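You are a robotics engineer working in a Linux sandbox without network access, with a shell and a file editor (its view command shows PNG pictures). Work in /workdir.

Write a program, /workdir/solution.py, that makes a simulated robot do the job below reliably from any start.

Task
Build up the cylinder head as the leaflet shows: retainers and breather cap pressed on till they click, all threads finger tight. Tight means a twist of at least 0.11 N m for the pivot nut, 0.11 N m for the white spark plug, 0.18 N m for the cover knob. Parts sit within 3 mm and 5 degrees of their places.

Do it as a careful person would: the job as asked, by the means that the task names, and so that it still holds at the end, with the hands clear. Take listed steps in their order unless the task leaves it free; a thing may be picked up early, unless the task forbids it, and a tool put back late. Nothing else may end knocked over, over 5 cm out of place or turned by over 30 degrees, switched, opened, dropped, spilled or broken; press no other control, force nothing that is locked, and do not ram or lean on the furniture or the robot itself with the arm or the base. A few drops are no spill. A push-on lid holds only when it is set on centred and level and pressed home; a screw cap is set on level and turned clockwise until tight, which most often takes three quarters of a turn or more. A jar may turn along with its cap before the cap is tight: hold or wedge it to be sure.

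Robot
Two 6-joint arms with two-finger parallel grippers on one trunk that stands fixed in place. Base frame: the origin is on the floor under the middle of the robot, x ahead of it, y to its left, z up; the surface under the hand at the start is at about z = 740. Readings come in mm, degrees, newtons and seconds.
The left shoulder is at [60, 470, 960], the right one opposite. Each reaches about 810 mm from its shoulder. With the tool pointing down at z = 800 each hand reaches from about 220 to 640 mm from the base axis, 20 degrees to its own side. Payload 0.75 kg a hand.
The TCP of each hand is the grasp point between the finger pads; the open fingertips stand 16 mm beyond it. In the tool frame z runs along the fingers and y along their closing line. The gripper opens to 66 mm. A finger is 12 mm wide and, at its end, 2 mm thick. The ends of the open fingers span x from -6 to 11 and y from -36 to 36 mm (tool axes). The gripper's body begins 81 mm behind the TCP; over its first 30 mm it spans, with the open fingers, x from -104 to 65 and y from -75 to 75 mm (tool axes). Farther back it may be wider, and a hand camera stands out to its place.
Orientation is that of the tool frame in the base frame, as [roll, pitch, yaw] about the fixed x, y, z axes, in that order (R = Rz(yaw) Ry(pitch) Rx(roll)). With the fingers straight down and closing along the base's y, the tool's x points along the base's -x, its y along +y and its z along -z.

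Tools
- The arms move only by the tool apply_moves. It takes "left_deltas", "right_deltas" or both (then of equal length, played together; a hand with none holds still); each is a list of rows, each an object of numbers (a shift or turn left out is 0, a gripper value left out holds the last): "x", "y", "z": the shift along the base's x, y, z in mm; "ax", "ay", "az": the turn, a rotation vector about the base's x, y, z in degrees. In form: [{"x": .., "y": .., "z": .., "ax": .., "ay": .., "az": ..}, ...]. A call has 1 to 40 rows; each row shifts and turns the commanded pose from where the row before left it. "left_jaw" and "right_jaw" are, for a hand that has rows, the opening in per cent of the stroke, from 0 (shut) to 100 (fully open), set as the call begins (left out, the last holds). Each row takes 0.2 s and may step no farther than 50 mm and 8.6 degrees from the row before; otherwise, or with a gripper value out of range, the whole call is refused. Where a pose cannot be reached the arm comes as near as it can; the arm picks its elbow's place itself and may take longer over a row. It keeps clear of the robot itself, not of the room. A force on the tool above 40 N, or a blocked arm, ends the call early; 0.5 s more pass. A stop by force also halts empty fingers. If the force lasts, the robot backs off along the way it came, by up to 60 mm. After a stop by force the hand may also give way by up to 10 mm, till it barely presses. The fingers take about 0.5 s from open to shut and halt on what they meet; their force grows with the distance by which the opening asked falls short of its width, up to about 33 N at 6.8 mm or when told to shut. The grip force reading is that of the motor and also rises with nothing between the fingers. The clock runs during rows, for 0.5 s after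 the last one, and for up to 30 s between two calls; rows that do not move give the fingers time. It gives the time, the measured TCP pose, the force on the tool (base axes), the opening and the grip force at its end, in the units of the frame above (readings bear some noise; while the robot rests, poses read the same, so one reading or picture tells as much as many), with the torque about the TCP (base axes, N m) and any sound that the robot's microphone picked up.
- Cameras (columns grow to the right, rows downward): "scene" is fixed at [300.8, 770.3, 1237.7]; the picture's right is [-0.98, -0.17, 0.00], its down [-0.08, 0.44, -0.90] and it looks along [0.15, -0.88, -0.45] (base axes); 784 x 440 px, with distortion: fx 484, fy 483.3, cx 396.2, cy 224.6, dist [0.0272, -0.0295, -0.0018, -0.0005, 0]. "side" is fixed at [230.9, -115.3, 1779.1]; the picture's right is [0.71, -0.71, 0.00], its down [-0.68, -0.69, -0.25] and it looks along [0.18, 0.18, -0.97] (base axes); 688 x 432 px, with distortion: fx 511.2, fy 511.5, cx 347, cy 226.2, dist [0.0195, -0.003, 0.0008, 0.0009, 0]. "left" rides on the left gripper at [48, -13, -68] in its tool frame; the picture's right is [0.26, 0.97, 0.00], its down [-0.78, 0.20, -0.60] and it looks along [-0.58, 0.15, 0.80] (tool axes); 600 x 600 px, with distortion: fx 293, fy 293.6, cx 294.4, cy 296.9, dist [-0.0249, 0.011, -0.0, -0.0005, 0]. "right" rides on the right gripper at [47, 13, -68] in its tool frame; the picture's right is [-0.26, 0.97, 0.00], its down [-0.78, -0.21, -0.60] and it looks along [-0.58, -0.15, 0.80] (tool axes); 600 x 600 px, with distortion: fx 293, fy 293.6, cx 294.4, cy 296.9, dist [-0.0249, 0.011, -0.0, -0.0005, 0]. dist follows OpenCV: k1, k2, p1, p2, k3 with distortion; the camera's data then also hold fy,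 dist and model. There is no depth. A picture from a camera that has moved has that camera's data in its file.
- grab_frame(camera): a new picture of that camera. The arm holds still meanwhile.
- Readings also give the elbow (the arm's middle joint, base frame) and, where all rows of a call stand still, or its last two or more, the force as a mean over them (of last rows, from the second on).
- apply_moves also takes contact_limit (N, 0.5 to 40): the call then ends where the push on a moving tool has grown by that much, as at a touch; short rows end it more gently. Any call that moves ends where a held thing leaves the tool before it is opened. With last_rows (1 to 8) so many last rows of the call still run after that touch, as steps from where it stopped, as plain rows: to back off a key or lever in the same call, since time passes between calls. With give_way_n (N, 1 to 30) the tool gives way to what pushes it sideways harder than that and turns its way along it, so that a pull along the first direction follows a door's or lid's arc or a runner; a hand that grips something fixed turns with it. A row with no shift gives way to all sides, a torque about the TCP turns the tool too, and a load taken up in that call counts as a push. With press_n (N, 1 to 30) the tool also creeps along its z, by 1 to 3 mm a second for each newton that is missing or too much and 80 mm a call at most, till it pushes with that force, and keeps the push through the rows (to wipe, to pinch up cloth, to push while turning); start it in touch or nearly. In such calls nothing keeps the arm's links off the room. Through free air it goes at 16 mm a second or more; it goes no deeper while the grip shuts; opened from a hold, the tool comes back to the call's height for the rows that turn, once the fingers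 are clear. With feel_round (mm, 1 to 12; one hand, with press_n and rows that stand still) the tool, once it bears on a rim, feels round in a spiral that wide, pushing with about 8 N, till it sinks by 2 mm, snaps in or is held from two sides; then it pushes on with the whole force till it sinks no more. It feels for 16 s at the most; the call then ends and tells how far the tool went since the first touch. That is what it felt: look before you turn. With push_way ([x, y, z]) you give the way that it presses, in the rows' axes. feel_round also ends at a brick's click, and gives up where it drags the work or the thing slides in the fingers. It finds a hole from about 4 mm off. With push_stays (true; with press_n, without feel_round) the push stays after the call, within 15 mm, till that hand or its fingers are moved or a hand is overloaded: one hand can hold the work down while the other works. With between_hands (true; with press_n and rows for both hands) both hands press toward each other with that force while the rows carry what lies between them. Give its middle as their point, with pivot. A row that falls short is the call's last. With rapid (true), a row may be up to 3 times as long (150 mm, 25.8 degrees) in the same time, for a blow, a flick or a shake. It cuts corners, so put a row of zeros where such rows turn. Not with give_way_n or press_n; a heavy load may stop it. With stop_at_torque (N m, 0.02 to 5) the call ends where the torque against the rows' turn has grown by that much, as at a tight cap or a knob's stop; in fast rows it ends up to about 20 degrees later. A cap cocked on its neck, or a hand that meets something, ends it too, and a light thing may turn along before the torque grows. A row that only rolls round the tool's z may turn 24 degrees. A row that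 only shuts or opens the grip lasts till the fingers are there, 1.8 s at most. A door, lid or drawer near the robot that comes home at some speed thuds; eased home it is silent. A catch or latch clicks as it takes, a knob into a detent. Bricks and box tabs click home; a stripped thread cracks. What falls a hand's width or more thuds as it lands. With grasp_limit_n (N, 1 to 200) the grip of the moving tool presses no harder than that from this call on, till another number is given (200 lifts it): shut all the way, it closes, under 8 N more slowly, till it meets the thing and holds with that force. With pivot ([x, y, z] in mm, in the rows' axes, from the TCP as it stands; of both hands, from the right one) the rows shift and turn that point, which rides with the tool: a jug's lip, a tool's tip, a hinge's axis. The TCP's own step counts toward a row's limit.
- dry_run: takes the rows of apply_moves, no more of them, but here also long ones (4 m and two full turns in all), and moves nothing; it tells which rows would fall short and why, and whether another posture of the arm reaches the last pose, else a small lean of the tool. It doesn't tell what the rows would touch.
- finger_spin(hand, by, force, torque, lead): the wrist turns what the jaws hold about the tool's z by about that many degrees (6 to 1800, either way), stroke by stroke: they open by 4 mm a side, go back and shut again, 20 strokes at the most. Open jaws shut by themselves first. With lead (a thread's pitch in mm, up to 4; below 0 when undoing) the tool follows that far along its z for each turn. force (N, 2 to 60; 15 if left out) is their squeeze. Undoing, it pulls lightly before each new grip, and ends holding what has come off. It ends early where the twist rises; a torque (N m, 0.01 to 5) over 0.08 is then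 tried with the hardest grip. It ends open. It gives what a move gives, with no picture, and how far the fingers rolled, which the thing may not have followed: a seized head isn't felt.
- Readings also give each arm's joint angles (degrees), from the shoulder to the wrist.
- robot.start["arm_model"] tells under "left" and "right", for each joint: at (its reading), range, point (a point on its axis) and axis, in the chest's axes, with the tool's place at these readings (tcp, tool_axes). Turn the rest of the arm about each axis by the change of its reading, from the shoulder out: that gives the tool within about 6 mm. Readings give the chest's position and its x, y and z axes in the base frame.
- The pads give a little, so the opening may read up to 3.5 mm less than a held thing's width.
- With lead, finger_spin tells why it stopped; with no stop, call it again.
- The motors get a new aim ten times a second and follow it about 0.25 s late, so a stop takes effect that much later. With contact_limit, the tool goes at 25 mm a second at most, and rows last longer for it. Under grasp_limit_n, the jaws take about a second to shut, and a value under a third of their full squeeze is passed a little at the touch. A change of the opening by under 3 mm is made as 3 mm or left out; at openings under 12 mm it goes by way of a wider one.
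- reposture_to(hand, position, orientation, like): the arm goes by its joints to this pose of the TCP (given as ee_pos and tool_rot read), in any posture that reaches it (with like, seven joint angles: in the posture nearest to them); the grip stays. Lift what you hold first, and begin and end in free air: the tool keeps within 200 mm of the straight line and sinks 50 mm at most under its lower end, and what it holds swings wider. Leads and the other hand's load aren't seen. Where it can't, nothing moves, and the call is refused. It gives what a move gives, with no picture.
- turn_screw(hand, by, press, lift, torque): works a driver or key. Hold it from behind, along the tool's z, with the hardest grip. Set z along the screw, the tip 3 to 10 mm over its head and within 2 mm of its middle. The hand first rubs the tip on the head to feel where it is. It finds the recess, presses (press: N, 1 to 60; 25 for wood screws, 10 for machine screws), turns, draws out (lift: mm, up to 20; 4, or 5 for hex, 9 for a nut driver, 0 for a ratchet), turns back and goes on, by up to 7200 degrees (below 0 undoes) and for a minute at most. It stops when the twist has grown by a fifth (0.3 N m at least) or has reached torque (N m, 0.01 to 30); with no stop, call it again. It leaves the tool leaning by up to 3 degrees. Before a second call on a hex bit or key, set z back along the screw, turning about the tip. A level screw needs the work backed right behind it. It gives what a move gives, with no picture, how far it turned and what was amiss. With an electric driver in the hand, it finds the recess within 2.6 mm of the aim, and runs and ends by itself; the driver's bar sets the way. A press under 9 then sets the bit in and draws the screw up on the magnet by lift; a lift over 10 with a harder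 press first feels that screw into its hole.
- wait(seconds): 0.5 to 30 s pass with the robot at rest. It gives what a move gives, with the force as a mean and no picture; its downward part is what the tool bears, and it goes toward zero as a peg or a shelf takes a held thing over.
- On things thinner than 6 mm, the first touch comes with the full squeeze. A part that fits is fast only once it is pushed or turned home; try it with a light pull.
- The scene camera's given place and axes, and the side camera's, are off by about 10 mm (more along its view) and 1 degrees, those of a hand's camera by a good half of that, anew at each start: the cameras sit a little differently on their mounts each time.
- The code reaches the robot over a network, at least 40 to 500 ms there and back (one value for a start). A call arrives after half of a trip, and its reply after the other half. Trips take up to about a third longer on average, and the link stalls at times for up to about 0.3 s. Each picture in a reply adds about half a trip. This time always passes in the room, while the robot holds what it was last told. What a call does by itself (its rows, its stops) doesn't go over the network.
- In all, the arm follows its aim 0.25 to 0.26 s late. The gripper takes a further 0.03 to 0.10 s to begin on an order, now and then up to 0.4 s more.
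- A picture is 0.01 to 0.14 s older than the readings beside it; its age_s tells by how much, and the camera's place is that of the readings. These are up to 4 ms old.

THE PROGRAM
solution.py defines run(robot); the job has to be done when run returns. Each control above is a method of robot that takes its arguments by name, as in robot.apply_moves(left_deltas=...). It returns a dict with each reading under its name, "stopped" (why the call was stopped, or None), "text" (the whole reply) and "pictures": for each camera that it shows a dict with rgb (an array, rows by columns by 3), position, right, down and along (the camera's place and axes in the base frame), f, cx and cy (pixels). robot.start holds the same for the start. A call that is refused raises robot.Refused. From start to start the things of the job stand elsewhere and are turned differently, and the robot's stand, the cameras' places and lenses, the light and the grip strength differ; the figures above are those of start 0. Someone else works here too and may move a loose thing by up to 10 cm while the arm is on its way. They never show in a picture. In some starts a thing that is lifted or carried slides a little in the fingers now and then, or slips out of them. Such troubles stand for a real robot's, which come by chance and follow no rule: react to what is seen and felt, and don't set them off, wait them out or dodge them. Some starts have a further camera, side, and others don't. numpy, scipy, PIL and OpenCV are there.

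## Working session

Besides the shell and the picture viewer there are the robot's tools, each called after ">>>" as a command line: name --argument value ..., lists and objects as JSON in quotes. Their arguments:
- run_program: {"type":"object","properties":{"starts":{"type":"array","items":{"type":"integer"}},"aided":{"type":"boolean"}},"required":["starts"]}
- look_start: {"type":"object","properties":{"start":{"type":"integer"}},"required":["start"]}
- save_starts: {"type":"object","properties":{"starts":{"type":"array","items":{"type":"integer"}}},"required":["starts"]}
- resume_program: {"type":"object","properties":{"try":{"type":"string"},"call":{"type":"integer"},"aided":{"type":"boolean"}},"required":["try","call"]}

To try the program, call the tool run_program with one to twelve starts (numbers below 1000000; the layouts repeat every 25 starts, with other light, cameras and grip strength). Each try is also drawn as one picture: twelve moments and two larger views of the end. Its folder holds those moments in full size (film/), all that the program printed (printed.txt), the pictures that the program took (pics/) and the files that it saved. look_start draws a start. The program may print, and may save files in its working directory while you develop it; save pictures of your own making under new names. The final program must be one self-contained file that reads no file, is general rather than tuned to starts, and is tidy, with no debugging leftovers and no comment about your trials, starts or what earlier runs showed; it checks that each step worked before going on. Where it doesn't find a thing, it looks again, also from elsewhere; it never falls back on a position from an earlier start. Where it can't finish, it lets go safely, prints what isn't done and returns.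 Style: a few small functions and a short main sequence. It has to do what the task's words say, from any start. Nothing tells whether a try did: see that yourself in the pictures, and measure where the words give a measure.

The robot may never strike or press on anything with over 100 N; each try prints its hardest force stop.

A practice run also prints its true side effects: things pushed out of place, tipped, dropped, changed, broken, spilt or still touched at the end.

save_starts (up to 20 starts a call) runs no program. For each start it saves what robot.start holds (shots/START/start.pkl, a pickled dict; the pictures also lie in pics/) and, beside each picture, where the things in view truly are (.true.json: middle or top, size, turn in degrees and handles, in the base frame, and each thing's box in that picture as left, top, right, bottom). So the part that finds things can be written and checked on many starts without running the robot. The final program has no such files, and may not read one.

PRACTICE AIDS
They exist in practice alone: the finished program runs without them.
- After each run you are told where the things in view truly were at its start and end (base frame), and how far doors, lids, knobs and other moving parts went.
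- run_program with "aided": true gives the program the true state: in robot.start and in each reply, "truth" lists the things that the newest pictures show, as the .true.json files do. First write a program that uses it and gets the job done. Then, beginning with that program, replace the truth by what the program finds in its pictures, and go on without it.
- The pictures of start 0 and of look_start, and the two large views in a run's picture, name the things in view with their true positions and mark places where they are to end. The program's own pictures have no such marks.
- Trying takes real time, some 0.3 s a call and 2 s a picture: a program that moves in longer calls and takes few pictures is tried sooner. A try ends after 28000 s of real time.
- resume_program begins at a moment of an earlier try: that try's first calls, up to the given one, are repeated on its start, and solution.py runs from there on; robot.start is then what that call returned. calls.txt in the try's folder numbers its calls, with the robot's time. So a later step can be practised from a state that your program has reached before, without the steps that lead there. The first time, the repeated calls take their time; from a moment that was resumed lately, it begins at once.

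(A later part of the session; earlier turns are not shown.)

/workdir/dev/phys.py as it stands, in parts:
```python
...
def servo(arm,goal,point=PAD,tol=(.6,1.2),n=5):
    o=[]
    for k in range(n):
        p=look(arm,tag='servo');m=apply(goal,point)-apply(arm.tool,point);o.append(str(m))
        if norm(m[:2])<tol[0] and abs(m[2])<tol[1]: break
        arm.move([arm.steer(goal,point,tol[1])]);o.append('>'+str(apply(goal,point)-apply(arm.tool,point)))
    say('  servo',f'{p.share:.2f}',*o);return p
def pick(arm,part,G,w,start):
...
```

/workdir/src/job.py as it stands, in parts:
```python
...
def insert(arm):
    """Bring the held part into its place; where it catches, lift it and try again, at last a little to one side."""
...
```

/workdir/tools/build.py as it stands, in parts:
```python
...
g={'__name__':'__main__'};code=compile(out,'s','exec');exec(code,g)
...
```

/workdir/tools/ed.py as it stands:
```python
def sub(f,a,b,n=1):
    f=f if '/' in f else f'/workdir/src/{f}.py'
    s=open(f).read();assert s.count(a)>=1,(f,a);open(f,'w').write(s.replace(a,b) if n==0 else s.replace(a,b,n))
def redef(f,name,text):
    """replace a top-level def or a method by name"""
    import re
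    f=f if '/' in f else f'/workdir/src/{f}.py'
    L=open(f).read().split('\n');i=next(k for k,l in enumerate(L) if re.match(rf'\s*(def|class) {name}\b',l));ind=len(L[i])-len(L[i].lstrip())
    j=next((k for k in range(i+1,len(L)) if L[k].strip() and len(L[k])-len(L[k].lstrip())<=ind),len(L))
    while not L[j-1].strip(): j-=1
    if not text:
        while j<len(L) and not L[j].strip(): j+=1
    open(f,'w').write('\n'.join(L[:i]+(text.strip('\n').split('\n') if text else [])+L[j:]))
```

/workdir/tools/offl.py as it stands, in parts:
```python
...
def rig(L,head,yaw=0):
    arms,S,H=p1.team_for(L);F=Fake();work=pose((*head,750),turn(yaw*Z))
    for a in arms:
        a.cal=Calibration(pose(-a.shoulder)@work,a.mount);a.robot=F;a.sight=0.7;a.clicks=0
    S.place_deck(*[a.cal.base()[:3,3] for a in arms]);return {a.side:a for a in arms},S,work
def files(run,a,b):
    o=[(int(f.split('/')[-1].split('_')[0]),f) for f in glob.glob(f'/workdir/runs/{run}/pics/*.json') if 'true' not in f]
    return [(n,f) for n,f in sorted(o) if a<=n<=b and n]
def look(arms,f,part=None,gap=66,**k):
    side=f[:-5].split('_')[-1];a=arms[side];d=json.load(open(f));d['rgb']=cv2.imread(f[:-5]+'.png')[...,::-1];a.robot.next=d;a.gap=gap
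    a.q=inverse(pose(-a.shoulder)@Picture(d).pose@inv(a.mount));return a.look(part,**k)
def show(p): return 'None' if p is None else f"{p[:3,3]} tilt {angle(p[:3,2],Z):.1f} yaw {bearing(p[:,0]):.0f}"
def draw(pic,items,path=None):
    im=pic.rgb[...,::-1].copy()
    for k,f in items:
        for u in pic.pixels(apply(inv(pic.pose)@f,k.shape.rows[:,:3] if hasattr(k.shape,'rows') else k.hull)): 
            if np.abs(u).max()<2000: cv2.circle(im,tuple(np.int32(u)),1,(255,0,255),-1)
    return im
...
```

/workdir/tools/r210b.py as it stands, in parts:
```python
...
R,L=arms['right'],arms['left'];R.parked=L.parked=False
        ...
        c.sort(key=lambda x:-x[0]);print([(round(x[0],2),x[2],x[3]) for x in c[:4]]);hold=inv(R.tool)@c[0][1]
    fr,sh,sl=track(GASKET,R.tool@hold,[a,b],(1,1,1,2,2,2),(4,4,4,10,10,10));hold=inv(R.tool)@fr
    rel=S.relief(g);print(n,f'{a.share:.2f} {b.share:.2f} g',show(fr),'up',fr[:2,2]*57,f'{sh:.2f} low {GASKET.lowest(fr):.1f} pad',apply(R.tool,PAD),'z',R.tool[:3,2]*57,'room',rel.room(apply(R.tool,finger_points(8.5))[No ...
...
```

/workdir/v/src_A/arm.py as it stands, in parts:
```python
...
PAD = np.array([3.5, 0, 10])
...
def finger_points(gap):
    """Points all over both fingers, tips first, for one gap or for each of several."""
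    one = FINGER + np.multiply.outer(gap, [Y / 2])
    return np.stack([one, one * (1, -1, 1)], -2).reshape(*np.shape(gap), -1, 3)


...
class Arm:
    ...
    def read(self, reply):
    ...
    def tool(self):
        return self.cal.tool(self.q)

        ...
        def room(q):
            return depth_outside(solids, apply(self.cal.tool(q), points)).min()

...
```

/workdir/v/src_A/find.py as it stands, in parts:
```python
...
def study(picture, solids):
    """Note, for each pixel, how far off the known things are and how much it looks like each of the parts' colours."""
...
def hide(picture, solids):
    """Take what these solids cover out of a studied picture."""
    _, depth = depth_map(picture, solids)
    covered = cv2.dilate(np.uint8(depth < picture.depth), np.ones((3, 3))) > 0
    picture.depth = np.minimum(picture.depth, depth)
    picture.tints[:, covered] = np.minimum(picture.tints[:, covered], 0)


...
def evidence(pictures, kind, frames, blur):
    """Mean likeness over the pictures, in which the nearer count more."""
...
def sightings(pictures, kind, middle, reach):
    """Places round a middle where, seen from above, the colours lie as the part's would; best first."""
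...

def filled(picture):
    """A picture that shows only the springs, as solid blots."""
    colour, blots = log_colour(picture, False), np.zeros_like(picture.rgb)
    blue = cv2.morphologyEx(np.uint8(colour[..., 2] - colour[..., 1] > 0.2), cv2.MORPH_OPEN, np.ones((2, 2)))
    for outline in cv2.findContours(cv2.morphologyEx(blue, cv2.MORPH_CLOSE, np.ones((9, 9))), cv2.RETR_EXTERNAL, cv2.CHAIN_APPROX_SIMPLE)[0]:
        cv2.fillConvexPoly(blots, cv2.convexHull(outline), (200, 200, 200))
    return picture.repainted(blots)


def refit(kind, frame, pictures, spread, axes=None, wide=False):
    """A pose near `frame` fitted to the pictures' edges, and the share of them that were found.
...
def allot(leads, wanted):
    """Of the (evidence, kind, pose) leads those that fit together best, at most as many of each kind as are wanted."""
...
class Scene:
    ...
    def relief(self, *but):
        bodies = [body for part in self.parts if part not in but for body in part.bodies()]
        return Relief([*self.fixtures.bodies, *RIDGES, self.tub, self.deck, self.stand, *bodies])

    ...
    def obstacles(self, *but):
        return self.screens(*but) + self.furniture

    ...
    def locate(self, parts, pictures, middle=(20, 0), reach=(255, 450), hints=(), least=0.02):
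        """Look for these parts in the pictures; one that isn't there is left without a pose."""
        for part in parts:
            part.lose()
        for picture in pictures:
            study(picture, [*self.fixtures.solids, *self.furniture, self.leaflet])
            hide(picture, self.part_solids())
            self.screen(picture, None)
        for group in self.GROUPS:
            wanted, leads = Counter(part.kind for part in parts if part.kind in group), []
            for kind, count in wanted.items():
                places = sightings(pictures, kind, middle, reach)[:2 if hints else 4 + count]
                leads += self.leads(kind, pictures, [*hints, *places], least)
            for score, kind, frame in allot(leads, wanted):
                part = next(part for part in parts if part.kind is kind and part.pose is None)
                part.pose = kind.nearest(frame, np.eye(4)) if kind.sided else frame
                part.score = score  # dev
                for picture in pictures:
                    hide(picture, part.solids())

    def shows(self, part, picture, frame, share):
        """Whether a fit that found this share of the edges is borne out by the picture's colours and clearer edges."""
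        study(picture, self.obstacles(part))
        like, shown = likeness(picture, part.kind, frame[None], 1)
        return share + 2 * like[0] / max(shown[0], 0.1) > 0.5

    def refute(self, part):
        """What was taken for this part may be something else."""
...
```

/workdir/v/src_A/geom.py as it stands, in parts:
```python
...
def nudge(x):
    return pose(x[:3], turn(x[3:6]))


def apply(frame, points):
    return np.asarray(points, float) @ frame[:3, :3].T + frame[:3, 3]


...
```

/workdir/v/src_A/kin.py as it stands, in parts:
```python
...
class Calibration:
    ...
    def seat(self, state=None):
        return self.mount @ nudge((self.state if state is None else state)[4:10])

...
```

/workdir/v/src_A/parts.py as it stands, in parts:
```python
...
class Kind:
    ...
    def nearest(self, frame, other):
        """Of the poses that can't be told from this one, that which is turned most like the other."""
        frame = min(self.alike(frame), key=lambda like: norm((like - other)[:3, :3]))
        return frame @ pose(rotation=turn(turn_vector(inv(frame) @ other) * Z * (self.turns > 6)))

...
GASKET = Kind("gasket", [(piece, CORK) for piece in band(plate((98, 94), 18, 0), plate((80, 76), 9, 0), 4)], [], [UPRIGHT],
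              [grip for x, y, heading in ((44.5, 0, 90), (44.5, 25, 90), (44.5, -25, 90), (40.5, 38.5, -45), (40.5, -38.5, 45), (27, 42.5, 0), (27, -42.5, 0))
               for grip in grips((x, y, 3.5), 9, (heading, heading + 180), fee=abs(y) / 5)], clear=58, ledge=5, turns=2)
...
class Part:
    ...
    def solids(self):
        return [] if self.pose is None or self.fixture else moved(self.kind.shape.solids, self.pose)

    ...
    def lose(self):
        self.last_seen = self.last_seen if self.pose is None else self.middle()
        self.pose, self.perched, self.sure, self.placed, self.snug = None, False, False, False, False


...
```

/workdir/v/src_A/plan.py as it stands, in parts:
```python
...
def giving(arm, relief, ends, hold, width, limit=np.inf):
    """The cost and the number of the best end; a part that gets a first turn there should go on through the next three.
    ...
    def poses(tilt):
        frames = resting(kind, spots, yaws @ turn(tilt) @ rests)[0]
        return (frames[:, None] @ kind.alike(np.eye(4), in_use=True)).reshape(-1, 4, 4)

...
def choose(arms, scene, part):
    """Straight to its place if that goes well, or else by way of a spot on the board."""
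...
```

View /workdir/v/c2.png

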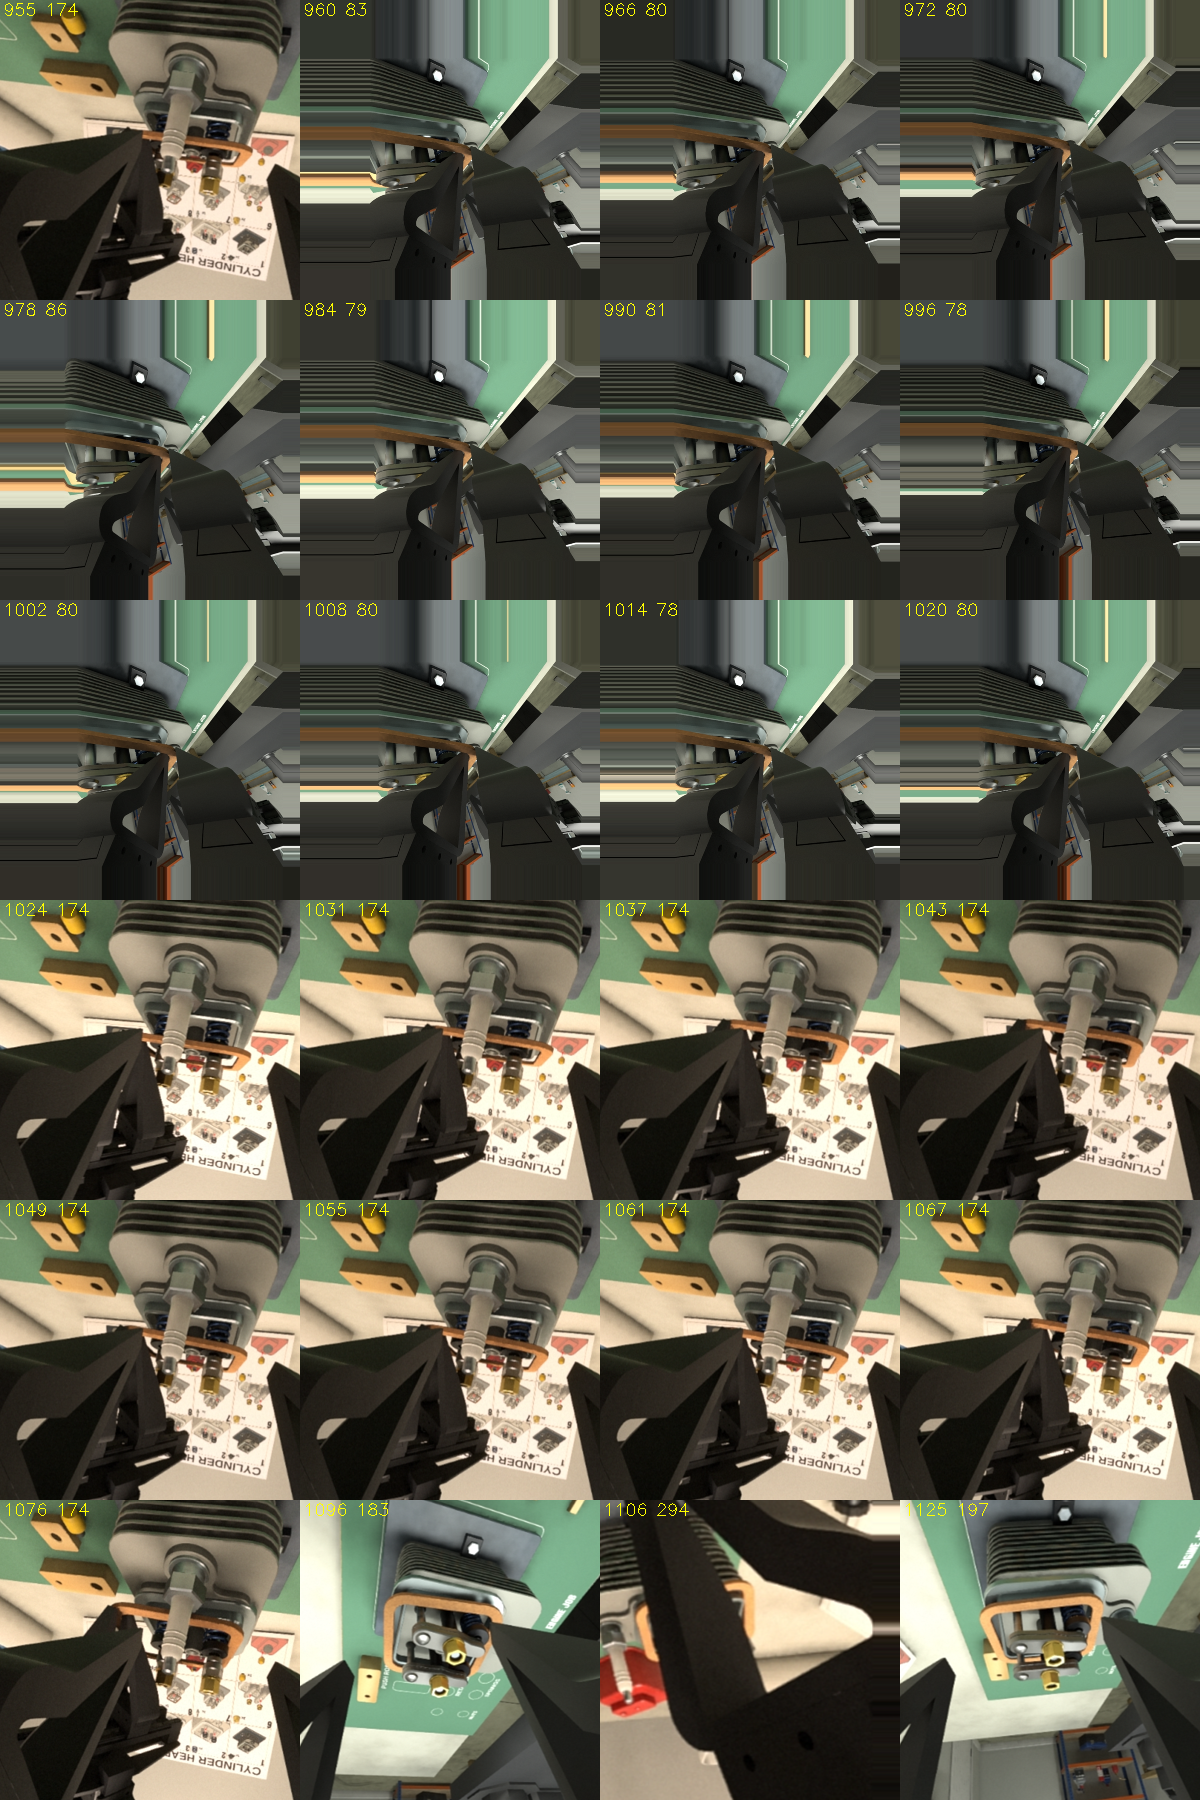

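```bash
cd /workdir; python3 - <<'E'
import sys; sys.path.insert(0,'tools')
from ed import *
sub('find','''def filled(picture):''','''def hanging(pictures, kind, seat):
    """The likeliest pose of a part that has caught, askew, somewhere over its seat."""
    rng = np.random.default_rng(0)
    x = rng.uniform((-16, -16, 0, -30, -30, -90), (16, 16, 45, 30, 30, 90), (1200, 6))
    for blur, keep in zip(np.geomspace(9, 1, 9), (60, 40, 30, 20, 12, 8, 4, 2, 1)):
        frames = np.array([seat @ nudge(row) for row in x])
        order = np.argsort(-np.concatenate([evidence(pictures, kind, batch, blur) for batch in np.array_split(frames, 6)]))[:keep]
        x = np.vstack([x[order], np.repeat(x[order], 360 // keep, 0) + 0.6 * blur * rng.normal(size=(360 // keep * keep, 6))])
    return frames[order[0]]


def filled(picture):''')
sub('find','''        for group in self.GROUPS:
            wanted, leads = Counter(part.kind for part in parts if part.kind in group), []
            for kind, count in wanted.items():
                places = sightings(pictures, kind, middle, reach)[:2 if hints else 4 + count]
                leads += self.leads(kind, pictures, [*hints, *places], least)
            for score, kind, frame in allot(leads, wanted):
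                part = next(part for part in parts if part.kind is kind and part.pose is None)
                part.pose = kind.nearest(frame, np.eye(4)) if kind.sided else frame
                part.score = score  # dev
                for picture in pictures:
                    hide(picture, part.solids())
''','''        for group in self.GROUPS:
            kin = [part for part in parts if part.kind in group]
            if self.assign(kin, pictures, middle, reach, hints, least):     # a neighbour that is known no longer misleads
                self.assign([part for part in kin if part.pose is None], pictures, middle, reach, hints, max(least, 0.09))

    def assign(self, parts, pictures, middle, reach, hints, least):
        """Give the parts the poses that suit the pictures best, and take them out of these; tells whether any was found."""
        wanted, leads = Counter(part.kind for part in parts), []
        for kind, count in wanted.items():
            places = sightings(pictures, kind, middle, reach)[:2 if hints else 4 + count]
            leads += self.leads(kind, pictures, [*hints, *places], least)
        for score, kind, frame in allot(leads, wanted):
            part = next(part for part in parts if part.kind is kind and part.pose is None)
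            part.pose = kind.nearest(frame, np.eye(4)) if kind.sided else frame
            part.score = score  # dev
            for picture in pictures:
                hide(picture, part.solids())
        return bool(leads)
''')
E
cat > tools/r210c.py <<'E'
from offl import *
import pickle,time
arms,S,work=rig(10,(426,-66),1);run='033_start210';g=next(p for p in S.parts if p.kind is GASKET)
for p in S.parts: p.lose()
for p in S.parts[:11]: p.pose,p.perched=p.goal,True
for n,f in files(run,1098,1124): p=look(arms,f,fit_fingers=True)
ims=[]
for ns in((1096,),(1125,1127,1129),(1127,1129,1131),(1260,1262,1264),(1342,1344,1346),(1350,1352),(1373,1375,1378)):
    pics=[look(arms,files(run,n,n)[0][1],g) for n in ns];t=time.time()
    for p in pics: study(p,S.obstacles(g))
    f0=hanging(pics,GASKET,g.goal);f,sh=refit(GASKET,f0,pics,(3,3,3,4,4,4))
    print(ns,show(f0),'->',show(f),f'{sh:.2f} ev {evidence(pics,GASKET,f[None],1)[0]:.2f}',[S.shows(g,p,f,sh) for p in pics],f't {time.time()-t:.1f}');ims.append(draw(pics[-1],[(GASKET,f)]))
    if ns[0] in(1125,1342):
        g.pose,g.perched=f,True
        try: pl=choose(list(arms.values()),S,g);print('   plan',pl.arm.side,pl.cost,pl.ends.final,apply(pl.start@pl.grasp.tool,PAD),(pl.start@pl.grasp.tool)[:3,2]*57)
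        except Setback as e: print(e)
        g.lose()
ims+=[ims[0]*0];cv2.imwrite('v/c1.png',cv2.resize(np.vstack([np.hstack(ims[:4]),np.hstack(ims[4:8])]),None,fx=.6,fy=.6))
E
python3 - <<'E'
s=open('/workdir/tools/r210b.py').read()
a,b=s.index("        c=[]"),s.index("    fr,sh,sl")
s=s[:a]+"        [study(p,S.obstacles(g)) for p in(a,b)];hold=inv(R.tool)@refit(GASKET,hanging([a,b],GASKET,g.goal),[a,b],(3,3,3,4,4,4))[0];print('pad in gasket',apply(inv(hold),PAD))\n"+s[b:]
open('/workdir/tools/r210b.py','w').write(s.replace('>=930','>=936'))
E
export OMP_NUM_THREADS=1 OPENBLAS_NUM_THREADS=1; (timeout 200 python3 tools/r210c.py > v/a.txt 2>&1 & timeout 200 python3 tools/r210b.py > v/b.txt 2>&1; wait); cat v/a.txt v/b.txt | cut -c1-300
```

```text
(1096,) [ 19.9   6.6 103.9] tilt 6.6 yaw 6 -> [ 20.    6.5 104.9] tilt 6.2 yaw 6 0.96 ev 0.28 [np.True_] t 1.6
(1125, 1127, 1129) [ 19.8   5.9 103.6] tilt 6.5 yaw 5 -> [ 19.7   6.1 103.7] tilt 6.2 yaw 6 0.90 ev 0.35 [np.True_, np.True_, np.True_] t 4.5
   plan right 52.57231705485657 True [-25.9  40.1 109.5] [ 16.5   2.3 -54.5]
(1127, 1129, 1131) [ 20.1   5.7 103.1] tilt 5.1 yaw 7 -> [ 19.8   5.7 103.4] tilt 5.6 yaw 6 0.82 ev 0.34 [np.True_, np.True_, np.True_] t 4.4
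(1260, 1262, 1264) [ 17.6  -7.5 123. ] tilt 29.1 yaw 19 -> [ 21.6  -8.9 120.1] tilt 29.5 yaw 20 0.93 ev 0.20 [np.True_, np.True_, np.True_] t 4.6
(1342, 1344, 1346) [ 18.3  -5.9 127.2] tilt 34.5 yaw 19 -> [ 18.4  -5.7 127.3] tilt 35.1 yaw 20 0.86 ev 0.40 [np.True_, np.True_, np.True_] t 4.6
   plan right 25.633133699541702 True [ 59.4   6.  141.4] [  2.3  25.7 -50.8]
(1350, 1352) [ 16.9 -10.  112.5] tilt 44.6 yaw 85 -> [ 16.6 -11.  113.9] tilt 42.1 yaw 91 0.76 ev 0.21 [np.True_, np.True_] t 3.2
(1373, 1375, 1378) [ 17.8  -5.8 127.4] tilt 34.3 yaw 19 -> [ 17.8  -5.5 127.3] tilt 34.7 yaw 19 0.90 ev 0.38 [np.True_, np.True_, np.True_] t 4.5
[(905, 'r'), (908, 'r'), (909, 'l'), (911, 'r'), (912, 'l'), (914, 'r'), (915, 'l'), (917, 'r'), (918, 'l'), (920, 'r'), (921, 'l'), (923, 'r'), (924, 'l'), (926, 'r'), (928, 'l'), (930, 'r')]
pad in gasket [-41.7  28.4   3.9]
936 0.30 0.64 g [ 51.1   6.3 104.7] tilt 39.0 yaw 53 up [10.2 34.4] 0.60 low 69.7 pad [  7.3  -4.2 127.5] z [-24.1  18.9 -48.1] room [-10.] [24.]
939 0.36 0.70 g [ 52.7   2.  101.4] tilt 40.5 yaw 53 up [10.5 35.5] 0.46 low 65.2 pad [  8.7  -8.2 124. ] z [-23.7  17.7 -48.7] room [-16.3] [24.]
942 0.35 0.71 g [52.4  0.9 96.5] tilt 43.0 yaw 50 up [ 9.1 37.8] 0.47 low 57.6 pad [  8.6  -7.9 119.6] z [-23.   16.5 -49.5] room [-23.7] [24.]
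945 0.30 0.71 g [ 53.6   2.8 106.5] tilt 42.7 yaw 52 up [ 7.9 37.8] 0.66 low 67.8 pad [  8.6  -6.8 130.1] z [-23.1  16.5 -49.4] room [-13.4] [24.]
948 0.33 0.67 g [ 49.3   9.  113.5] tilt 41.1 yaw 56 up [ 9.1 36.3] 0.58 low 77.1 pad [  6.5  -1.4 138.5] z [-27.4  17.  -47. ] room [0.] [24.]
951 0.34 0.71 g [ 49.4   7.3 106.6] tilt 41.0 yaw 55 up [10.6 35.8] 0.61 low 70.7 pad [  6.5  -2.8 131.1] z [-28.   16.4 -46.9] room [-6.3] [24.]
954 0.27 0.71 g [ 50.2   7.3 106.4] tilt 40.2 yaw 56 up [10.  35.4] 0.63 low 70.9 pad [  7.   -2.4 129.7] z [-28.   16.3 -46.9] room [-7.8] [24.]
957 0.32 0.71 g [ 51.4   4.4 104.4] tilt 40.9 yaw 56 up [ 9.3 36.1] 0.66 low 68.2 pad [  7.2  -5.1 127. ] z [-27.8  15.3 -47.4] room [-10.1] [24.]
960 0.32 0.71 g [ 53.1   4.8 109.7] tilt 40.8 yaw 54 up [ 8.2 36.3] 0.75 low 72.9 pad [  8.3  -4.3 132.2] z [-27.7  15.2 -47.5] room [-4.9] [24.]
963 0.29 0.71 g [ 51.7   5.8 115.4] tilt 41.3 yaw 54 up [ 9.5 36.4] 0.70 low 78.6 pad [  7.7  -2.1 138.5] z [-27.8  15.8 -47.2] room [-1.5] [24.]
966 0.31 0.74 g [ 50.7   4.9 107.2] tilt 41.3 yaw 54 up [ 9.  36.6] 0.73 low 70.2 pad [  7.1  -3.8 130.1] z [-28.3  15.1 -47.1] room [-7.1] [24.]
969 0.26 0.75 g [ 51.5   5.5 105.7] tilt 41.1 yaw 54 up [ 8.9 36.4] 0.70 low 68.8 pad [  7.7  -3.4 128.7] z [-28.6  15.1 -46.9] room [-8.6] [24.]
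972 0.28 0.74 g [ 52.1   3.9 105. ] tilt 41.6 yaw 52 up [ 8.3 36.9] 0.72 low 67.3 pad [  7.6  -4.5 127.4] z [-28.4  14.5 -47.2] room [-9.6] [24.]
984 0.34 0.74 g [ 51.2   4.6 107. ] tilt 41.0 yaw 51 up [ 7.9 36.5] 0.74 low 69.4 pad [  6.5  -2.8 128.2] z [-27.2  15.2 -47.7] room [-8.8] [24.]
996 0.32 0.73 g [ 45.5   0.3 105.7] tilt 44.0 yaw 50 up [ 8.  38.8] 0.63 low 65.8 pad [  0.9  -5.5 127.3] z [-27.7  13.  -48.1] room [-7.9] [24.]
1008 0.25 0.74 g [ 47.9   0.9 109.7] tilt 45.0 yaw 49 up [ 8.7 39.3] 0.65 low 69.2 pad [  3.3  -3.5 131.5] z [-27.2  13.4 -48.3] room [-4.7] [24.]
1020 0.29 0.74 g [ 47.2   0.1 110.3] tilt 45.6 yaw 49 up [ 8.9 39.7] 0.70 low 69.6 pad [  3.1  -4.3 132.7] z [-27.9  13.  -48. ] room [-3.6] [24.]
1023 0.22 0.74 g [ 48.4   1.  110.4] tilt 45.6 yaw 48 up [ 9.2 39.7] 0.69 low 69.5 pad [  4.1  -3.  132.8] z [-27.6  13.4 -48.1] room [-3.5] [24.]
1026 0.28 0.74 g [ 48.9   0.5 110.3] tilt 45.6 yaw 47 up [ 9.5 39.6] 0.65 low 69.3 pad [  4.4  -3.  132.6] z [-27.6  13.4 -48.1] room [-3.7] [24.]
1030 0.28 0.73 g [ 54.4   2.4 106.4] tilt 43.4 yaw 39 up [ 8.4 38.2] 0.75 low 65.7 pad [  5.5  -2.  127.8] z [-27.6  13.6 -48. ] room [-8.7] [24.]
1033 0.27 0.72 g [ 54.1   0.5 103.9] tilt 44.3 yaw 38 up [ 7.8 39.1] 0.56 low 62.4 pad [  5.3  -4.  125.3] z [-27.6  12.6 -48.2] room [-10.9] [24.]
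1036 0.28 0.72 g [ 54.1  -1.6 103.7] tilt 45.9 yaw 37 up [ 6.3 40.4] 0.58 low 60.9 pad [  6.   -5.7 124.2] z [-27.1  11.2 -48.9] room [-11.5] [24.]
1039 0.25 0.72 g [ 55.9  -5.7 100.8] tilt 47.8 yaw 34 up [ 6.  41.8] 0.52 low 56.4 pad [  7.5  -8.8 120.9] z [-26.3   9.8 -49.6] room [-21.3] [24.]
1042 0.23 0.72 g [ 54.1  -5.7 104.3] tilt 47.6 yaw 35 up [ 6.  41.7] 0.65 low 60.1 pad [  6.1  -8.8 124.1] z [-26.7   9.5 -49.4] room [-15.3] [24.]
1045 0.26 0.70 g [ 50.8  -3.7 103.9] tilt 47.6 yaw 33 up [ 7.6 41.4] 0.68 low 59.7 pad [  3.2  -6.1 124.9] z [-27.4  10.4 -48.9] room [-13.5] [24.]
1048 0.24 0.75 g [ 51.5  -2.1 109.8] tilt 46.9 yaw 34 up [ 7.2 41. ] 0.61 low 66.2 pad [  3.7  -4.8 130.3] z [-27.4  10.6 -48.8] room [-5.1] [24.]
1051 0.26 0.74 g [ 52.1  -1.  110.5] tilt 45.6 yaw 34 up [ 6.5 40.2] 0.76 low 67.7 pad [  3.4  -4.5 130.2] z [-27.6  10.6 -48.7] room [-5.2] [24.]
1054 0.25 0.74 g [ 52.6  -1.2 109.5] tilt 45.9 yaw 32 up [ 7.4 40.3] 0.72 low 66.4 pad [  3.7  -3.7 129.1] z [-27.5  10.8 -48.7] room [-6.3] [24.]
1057 0.24 0.73 g [ 53.1  -0.8 109.7] tilt 45.7 yaw 33 up [ 6.8 40.2] 0.68 low 66.7 pad [  3.6  -3.8 129.5] z [-27.6  10.7 -48.7] room [-6.] [24.]
1060 0.27 0.73 g [ 55.2  -0.7 111.1] tilt 45.8 yaw 31 up [ 7.  40.3] 0.79 low 67.9 pad [  5.1  -3.3 130.7] z [-27.4  10.8 -48.8] room [-4.7] [24.]
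1063 0.21 0.73 g [ 56.1   0.4 106.3] tilt 45.6 yaw 32 up [ 6.6 40.2] 0.71 low 63.3 pad [  5.9  -2.8 125.9] z [-27.7  10.6 -48.7] room [-9.6] [24.]
1066 0.27 0.71 g [ 56.   -1.1 104.7] tilt 46.1 yaw 32 up [ 6.2 40.6] 0.69 low 61.3 pad [  5.4  -4.3 124. ] z [-27.7  10.  -48.8] room [-11.3] [24.]
1070 0.33 0.71 g [ 37.4 -11.3 102.2] tilt 47.3 yaw 26 up [11.6 40.2] 0.32 low 58.1 pad [-12.   -9.5 122.5] z [-28.6  11.1 -48. ] room [-13.2] [24.]
1075 0.31 0.70 g [ 39.1 -11.5 104.2] tilt 46.4 yaw 26 up [11.4 39.7] 0.37 low 60.6 pad [-10.7  -9.9 123.3] z [-28.3  11.  -48.2] room [-12.2] [24.]
['[ 15.7   0.  107.4] tilt 11.0 yaw 0', '[ 20.3   0.  107.4] tilt 11.0 yaw -180']
```

View /workdir/v/c1.png

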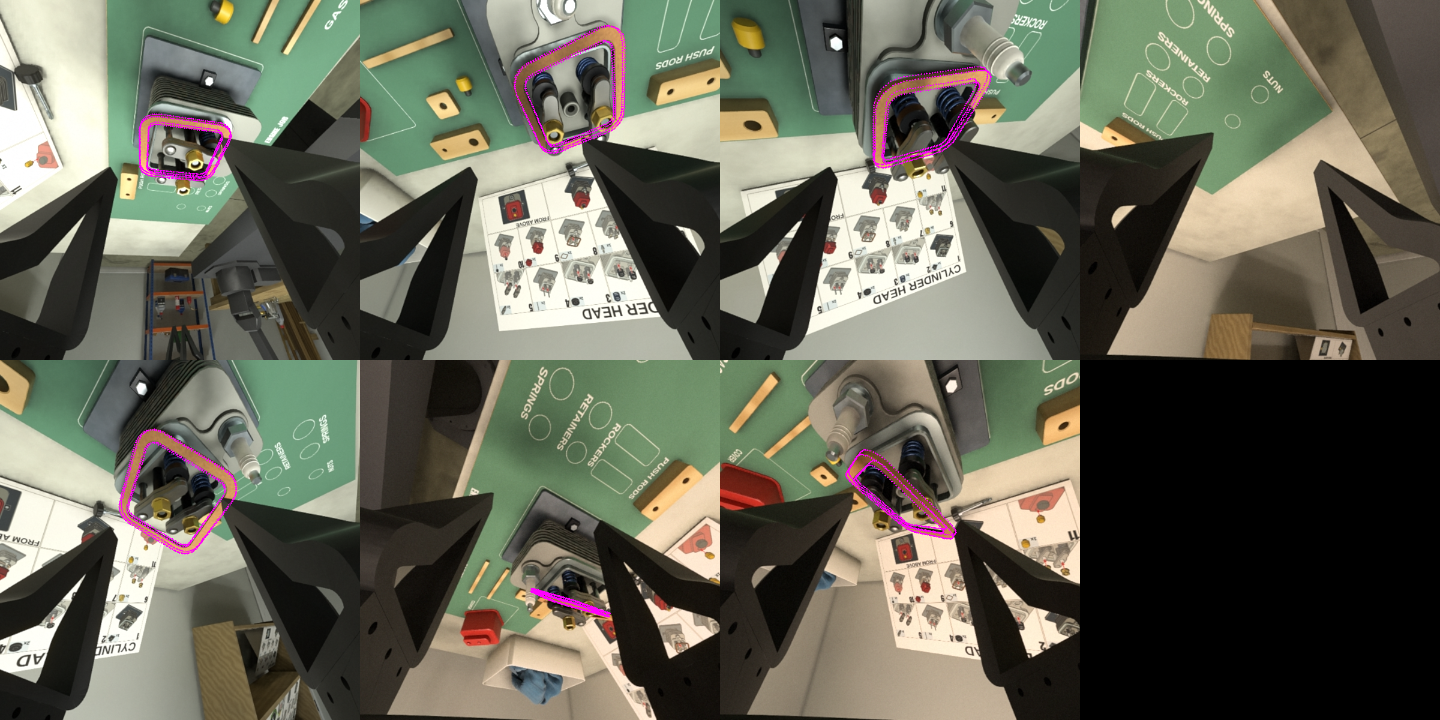

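```bash
cd /workdir; cat > tools/r210b.py <<'E'
from offl import *
arms,S,work=rig(10,(426,-66),1);run='033_start210';g=next(p for p in S.parts if p.kind is GASKET)
for p in S.parts: p.lose()
for p in S.parts[:11]: p.pose,p.perched=p.goal,True
for n,f in files(run,1098,1124)+files(run,1258,1280): p=look(arms,f,fit_fingers=True)
R,L=arms['right'],arms['left'];print(R.cal.state)
ims=[];pa=None
for n,f in files(run,880,1000):
    right='right' in f
    if n>905: R.parked=L.parked=False
    if n>940 and (n//3)%4: 
        if right: pa=None
        continue
    p=look(arms,f,g,gap=8.5 if right and n>897 else 66)
    if right: pa=p;print(n,f'{p.share:.2f}','pad',apply(R.tool,PAD),'z',R.tool[:3,2]*57,'x',R.tool[:3,0]*57,'q',R.q,'room',S.relief(g).room(apply(R.tool,finger_points(8.5))[None]))
    if right and n in(896,900,902,905,908,911,917,923,930,936,960,996) or n in (909,918): ims.append(cv2.putText(cv2.resize(p.rgb[...,::-1],(330,330)),str(n),(3,20),0,.7,(0,255,255),2))
ims+=[ims[0]*0]*(-len(ims)%4);cv2.imwrite('v/c2.png',np.vstack([np.hstack(ims[i:i+4]) for i in range(0,len(ims),4)]))
E
cat > tools/g25.py <<'E'
from offl import *
for L,head in((10,(426,-66)),(10,(455,-50)),(0,(505,0)),(17,(405,100)),(2,(455,-200)),(15,(410,-52)),(23,(455,50))):
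    arms,S,work=rig(L,head);g=next(p for p in S.parts if p.kind is GASKET)
    for p in S.parts[:11]: p.pose,p.perched=p.goal,True
    pl=choose(list(arms.values()),S,g);c,j=giving(pl.arm,S.relief(g),pl.ends,pl.grasp.hold,pl.grasp.width);t=pl.ends.poses[j]@pl.grasp.hold
    print(L,head,pl.arm.side,f'{pl.cost:.0f} {c:.0f}',pl.ends.final,'grip',apply(pl.grasp.hold,PAD),'pad',apply(t,PAD),'z',t[:3,2]*57,'x',t[:3,0]*57,'room',S.relief(g).room(apply(t,finger_points(8.5))[None]),flush=True)
E
export OMP_NUM_THREADS=1 OPENBLAS_NUM_THREADS=1; (timeout 100 python3 tools/g25.py > v/a.txt 2>&1 & timeout 200 python3 tools/r210b.py > v/b.txt 2>&1; wait); cat v/a.txt v/b.txt | cut -c1-300
```

```text
10 (426, -66) right 22 15 True grip [44.5  0.3  5.7] pad [-22.3  -0.3 121.5] z [-10.7   8.9 -55.3] x [ -1.7 -56.3  -8.8] room [0.]
10 (455, -50) right 34 26 True grip [44.5  0.3  5.7] pad [-22.3  -0.3 121.5] z [-10.7   8.9 -55.3] x [ -1.7 -56.3  -8.8] room [0.]
0 (505, 0) left 61 20 True grip [ 29.6 -42.5   7.1] pad [ -7.4  42.5 120.1] z [ 24.1  -0.  -51.7] x [-51.7  -0.  -24.1] room [1.5]
17 (405, 100) left 21 13 True grip [44.5 -0.3  5.7] pad [-22.3   0.3 121.5] z [-10.7  -8.9 -55.3] x [-1.7 56.3 -8.8] room [0.]
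2 (455, -200) right 20 16 True grip [44.5  0.   3.5] pad [-22.7  -0.  119.3] z [-10.9  -0.  -56. ] x [ -0. -57.   0.] room [0.]
15 (410, -52) right 23 14 True grip [44.5  0.3  5.7] pad [-22.3  -0.3 121.5] z [-10.7   8.9 -55.3] x [ -1.7 -56.3  -8.8] room [0.]
23 (455, 50) left 45 17 True grip [ 29.6 -42.5   7.1] pad [ -7.4  42.5 120.1] z [ 24.1  -0.  -51.7] x [-51.7  -0.  -24.1] room [1.5]
[-1.6  2.6  4.1  0.4  5.3 -1.7 -8.8 -0.   0.1  1.  -0.5 -0.9  0.4  3.4 -0.7 -2.9  0.1 -0.1  0.1 -0.1  0.2 -0.1]
883 0.21 pad [-39.2  40.7 111.6] z [ -0.2  -0.4 -57. ] x [ 55.5 -13.2  -0.1] q [  54.9   46.6   53.8   -3.5   81.2 -110.8] room [7.5]
887 0.22 pad [-38.6  41.1 110.9] z [ -0.   -0.2 -57. ] x [ 55.4 -13.6   0. ] q [  54.8   46.6   54.1   -3.5   80.8 -110.4] room [7.5]
894 0.64 pad [-54.7   4.5 152.9] z [ -0.1  -0.2 -57. ] x [ 29.5 -48.8   0.1] q [ 54.9  46.   47.   -3.4  88.2 -65.7] room [-2.]
896 0.86 pad [-118.1 -199.7   60.7] z [-18.9  18.  -50.7] x [ 36.2 -35.4 -26.1] q [  28.8   22.5  113.2   27.    58.3 -125.6] room [24.]
898 0.73 pad [-116.2 -202.1   29.5] z [-18.8  18.1 -50.7] x [ 36.2 -35.4 -26.1] q [  28.3   26.8  113.7   28.7   54.1 -129. ] room [14.7]
900 0.70 pad [-115.7 -201.8   12.4] z [-18.9  19.  -50.3] x [ 35.7 -35.5 -26.8] q [  27.8   29.6  113.8   30.8   52.  -131.4] room [4.5]
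902 0.76 pad [-116.9 -203.2   11.1] z [-17.6  19.4 -50.6] x [ 35.3 -36.3 -26.2] q [  27.8   29.   115.3   31.6   50.1 -131.5] room [4.3]
905 0.78 pad [-114.9 -201.8   52.1] z [-17.5  19.4 -50.7] x [ 35.5 -36.1 -26.1] q [  27.8   23.1  114.5   28.8   55.6 -127.2] room [24.]
908 0.71 pad [-25.9 -53.1 193.7] z [-28.   17.3 -46.5] x [ 31.7 -34.9 -32. ] q [ 36.3  49.2  39.8  29.8 105.2 -93.4] room [24.]
911 0.67 pad [-13.1 -36.5 178.3] z [-27.4  18.1 -46.6] x [ 29.6 -36.9 -31.8] q [ 36.8  56.8  28.4  30.8 107.  -87.8] room [19.4]
914 0.66 pad [-16.1 -34.9 177.8] z [-28.1  18.5 -46. ] x [ 28.3 -37.4 -32.4] q [ 36.9  56.5  29.4  31.7 106.7 -86.8] room [18.8]
917 0.56 pad [-17.6 -33.6 127.1] z [-27.7  19.5 -45.9] x [ 29.  -36.3 -33. ] q [ 36.8  55.2  41.8  31.1  96.7 -94.2] room [0.]
920 0.63 pad [-16.5 -33.9 126.1] z [-27.4  19.4 -46.1] x [ 27.8 -37.7 -32.4] q [ 36.8  55.3  41.7  30.8  96.4 -92.3] room [0.]
923 0.58 pad [-17.2 -35.3 126.8] z [-26.4  17.9 -47.2] x [ 28.1 -39.1 -30.5] q [ 37.4  54.8  41.8  28.9  96.4 -91. ] room [0.8]
926 0.65 pad [-17.1 -35.  127.3] z [-25.7  17.3 -47.9] x [ 28.  -39.9 -29.5] q [ 37.8  54.5  41.8  27.8  96.1 -89.8] room [1.2]
930 0.68 pad [-18.5 -34.3 125.3] z [-24.7  18.  -48.1] x [ 28.4 -39.7 -29.5] q [ 37.8  52.6  45.6  27.8  93.1 -91. ] room [0.]
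933 0.67 pad [-17.9 -34.  127.8] z [-24.5  18.1 -48.2] x [ 28.6 -39.6 -29.4] q [ 37.8  52.4  45.5  27.8  93.1 -91.1] room [1.5]
936 0.65 pad [-17.4 -34.2 125.4] z [-24.3  18.  -48.3] x [ 29.  -39.4 -29.3] q [ 37.8  52.5  45.5  27.5  92.9 -91.6] room [0.]
939 0.63 pad [-15.7 -38.5 122.2] z [-23.8  16.6 -49. ] x [ 29.6 -39.9 -27.9] q [ 37.9  52.7  45.4  26.1  93.1 -91.5] room [0.]
948 0.63 pad [-18.7 -32.3 135.4] z [-27.7  16.  -47.2] x [ 28.6 -39.1 -30. ] q [ 37.9  58.   33.6  28.7 102.3 -88.1] room [1.5]
960 0.61 pad [-17.3 -35.3 129.2] z [-27.9  14.1 -47.7] x [ 28.8 -40.  -28.6] q [ 38.1  60.2  30.2  27.4 104.5 -86.9] room [0.]
972 0.61 pad [-18.6 -35.3 124.1] z [-28.6  13.2 -47.5] x [ 28.9 -40.  -28.5] q [ 38.1  62.1  27.6  27.5 106.2 -86.5] room [-1.5]
984 0.63 pad [-19.2 -33.5 125.3] z [-27.4  14.1 -47.9] x [ 28.9 -40.2 -28.3] q [ 38.4  59.3  32.6  27.  102.7 -87.4] room [-0.1]
996 0.70 pad [-24.3 -36.7 124.9] z [-27.8  11.8 -48.4] x [ 28.7 -41.4 -26.6] q [ 39.1  59.4  32.3  25.5 104.3 -85.7] room [1.5]
```

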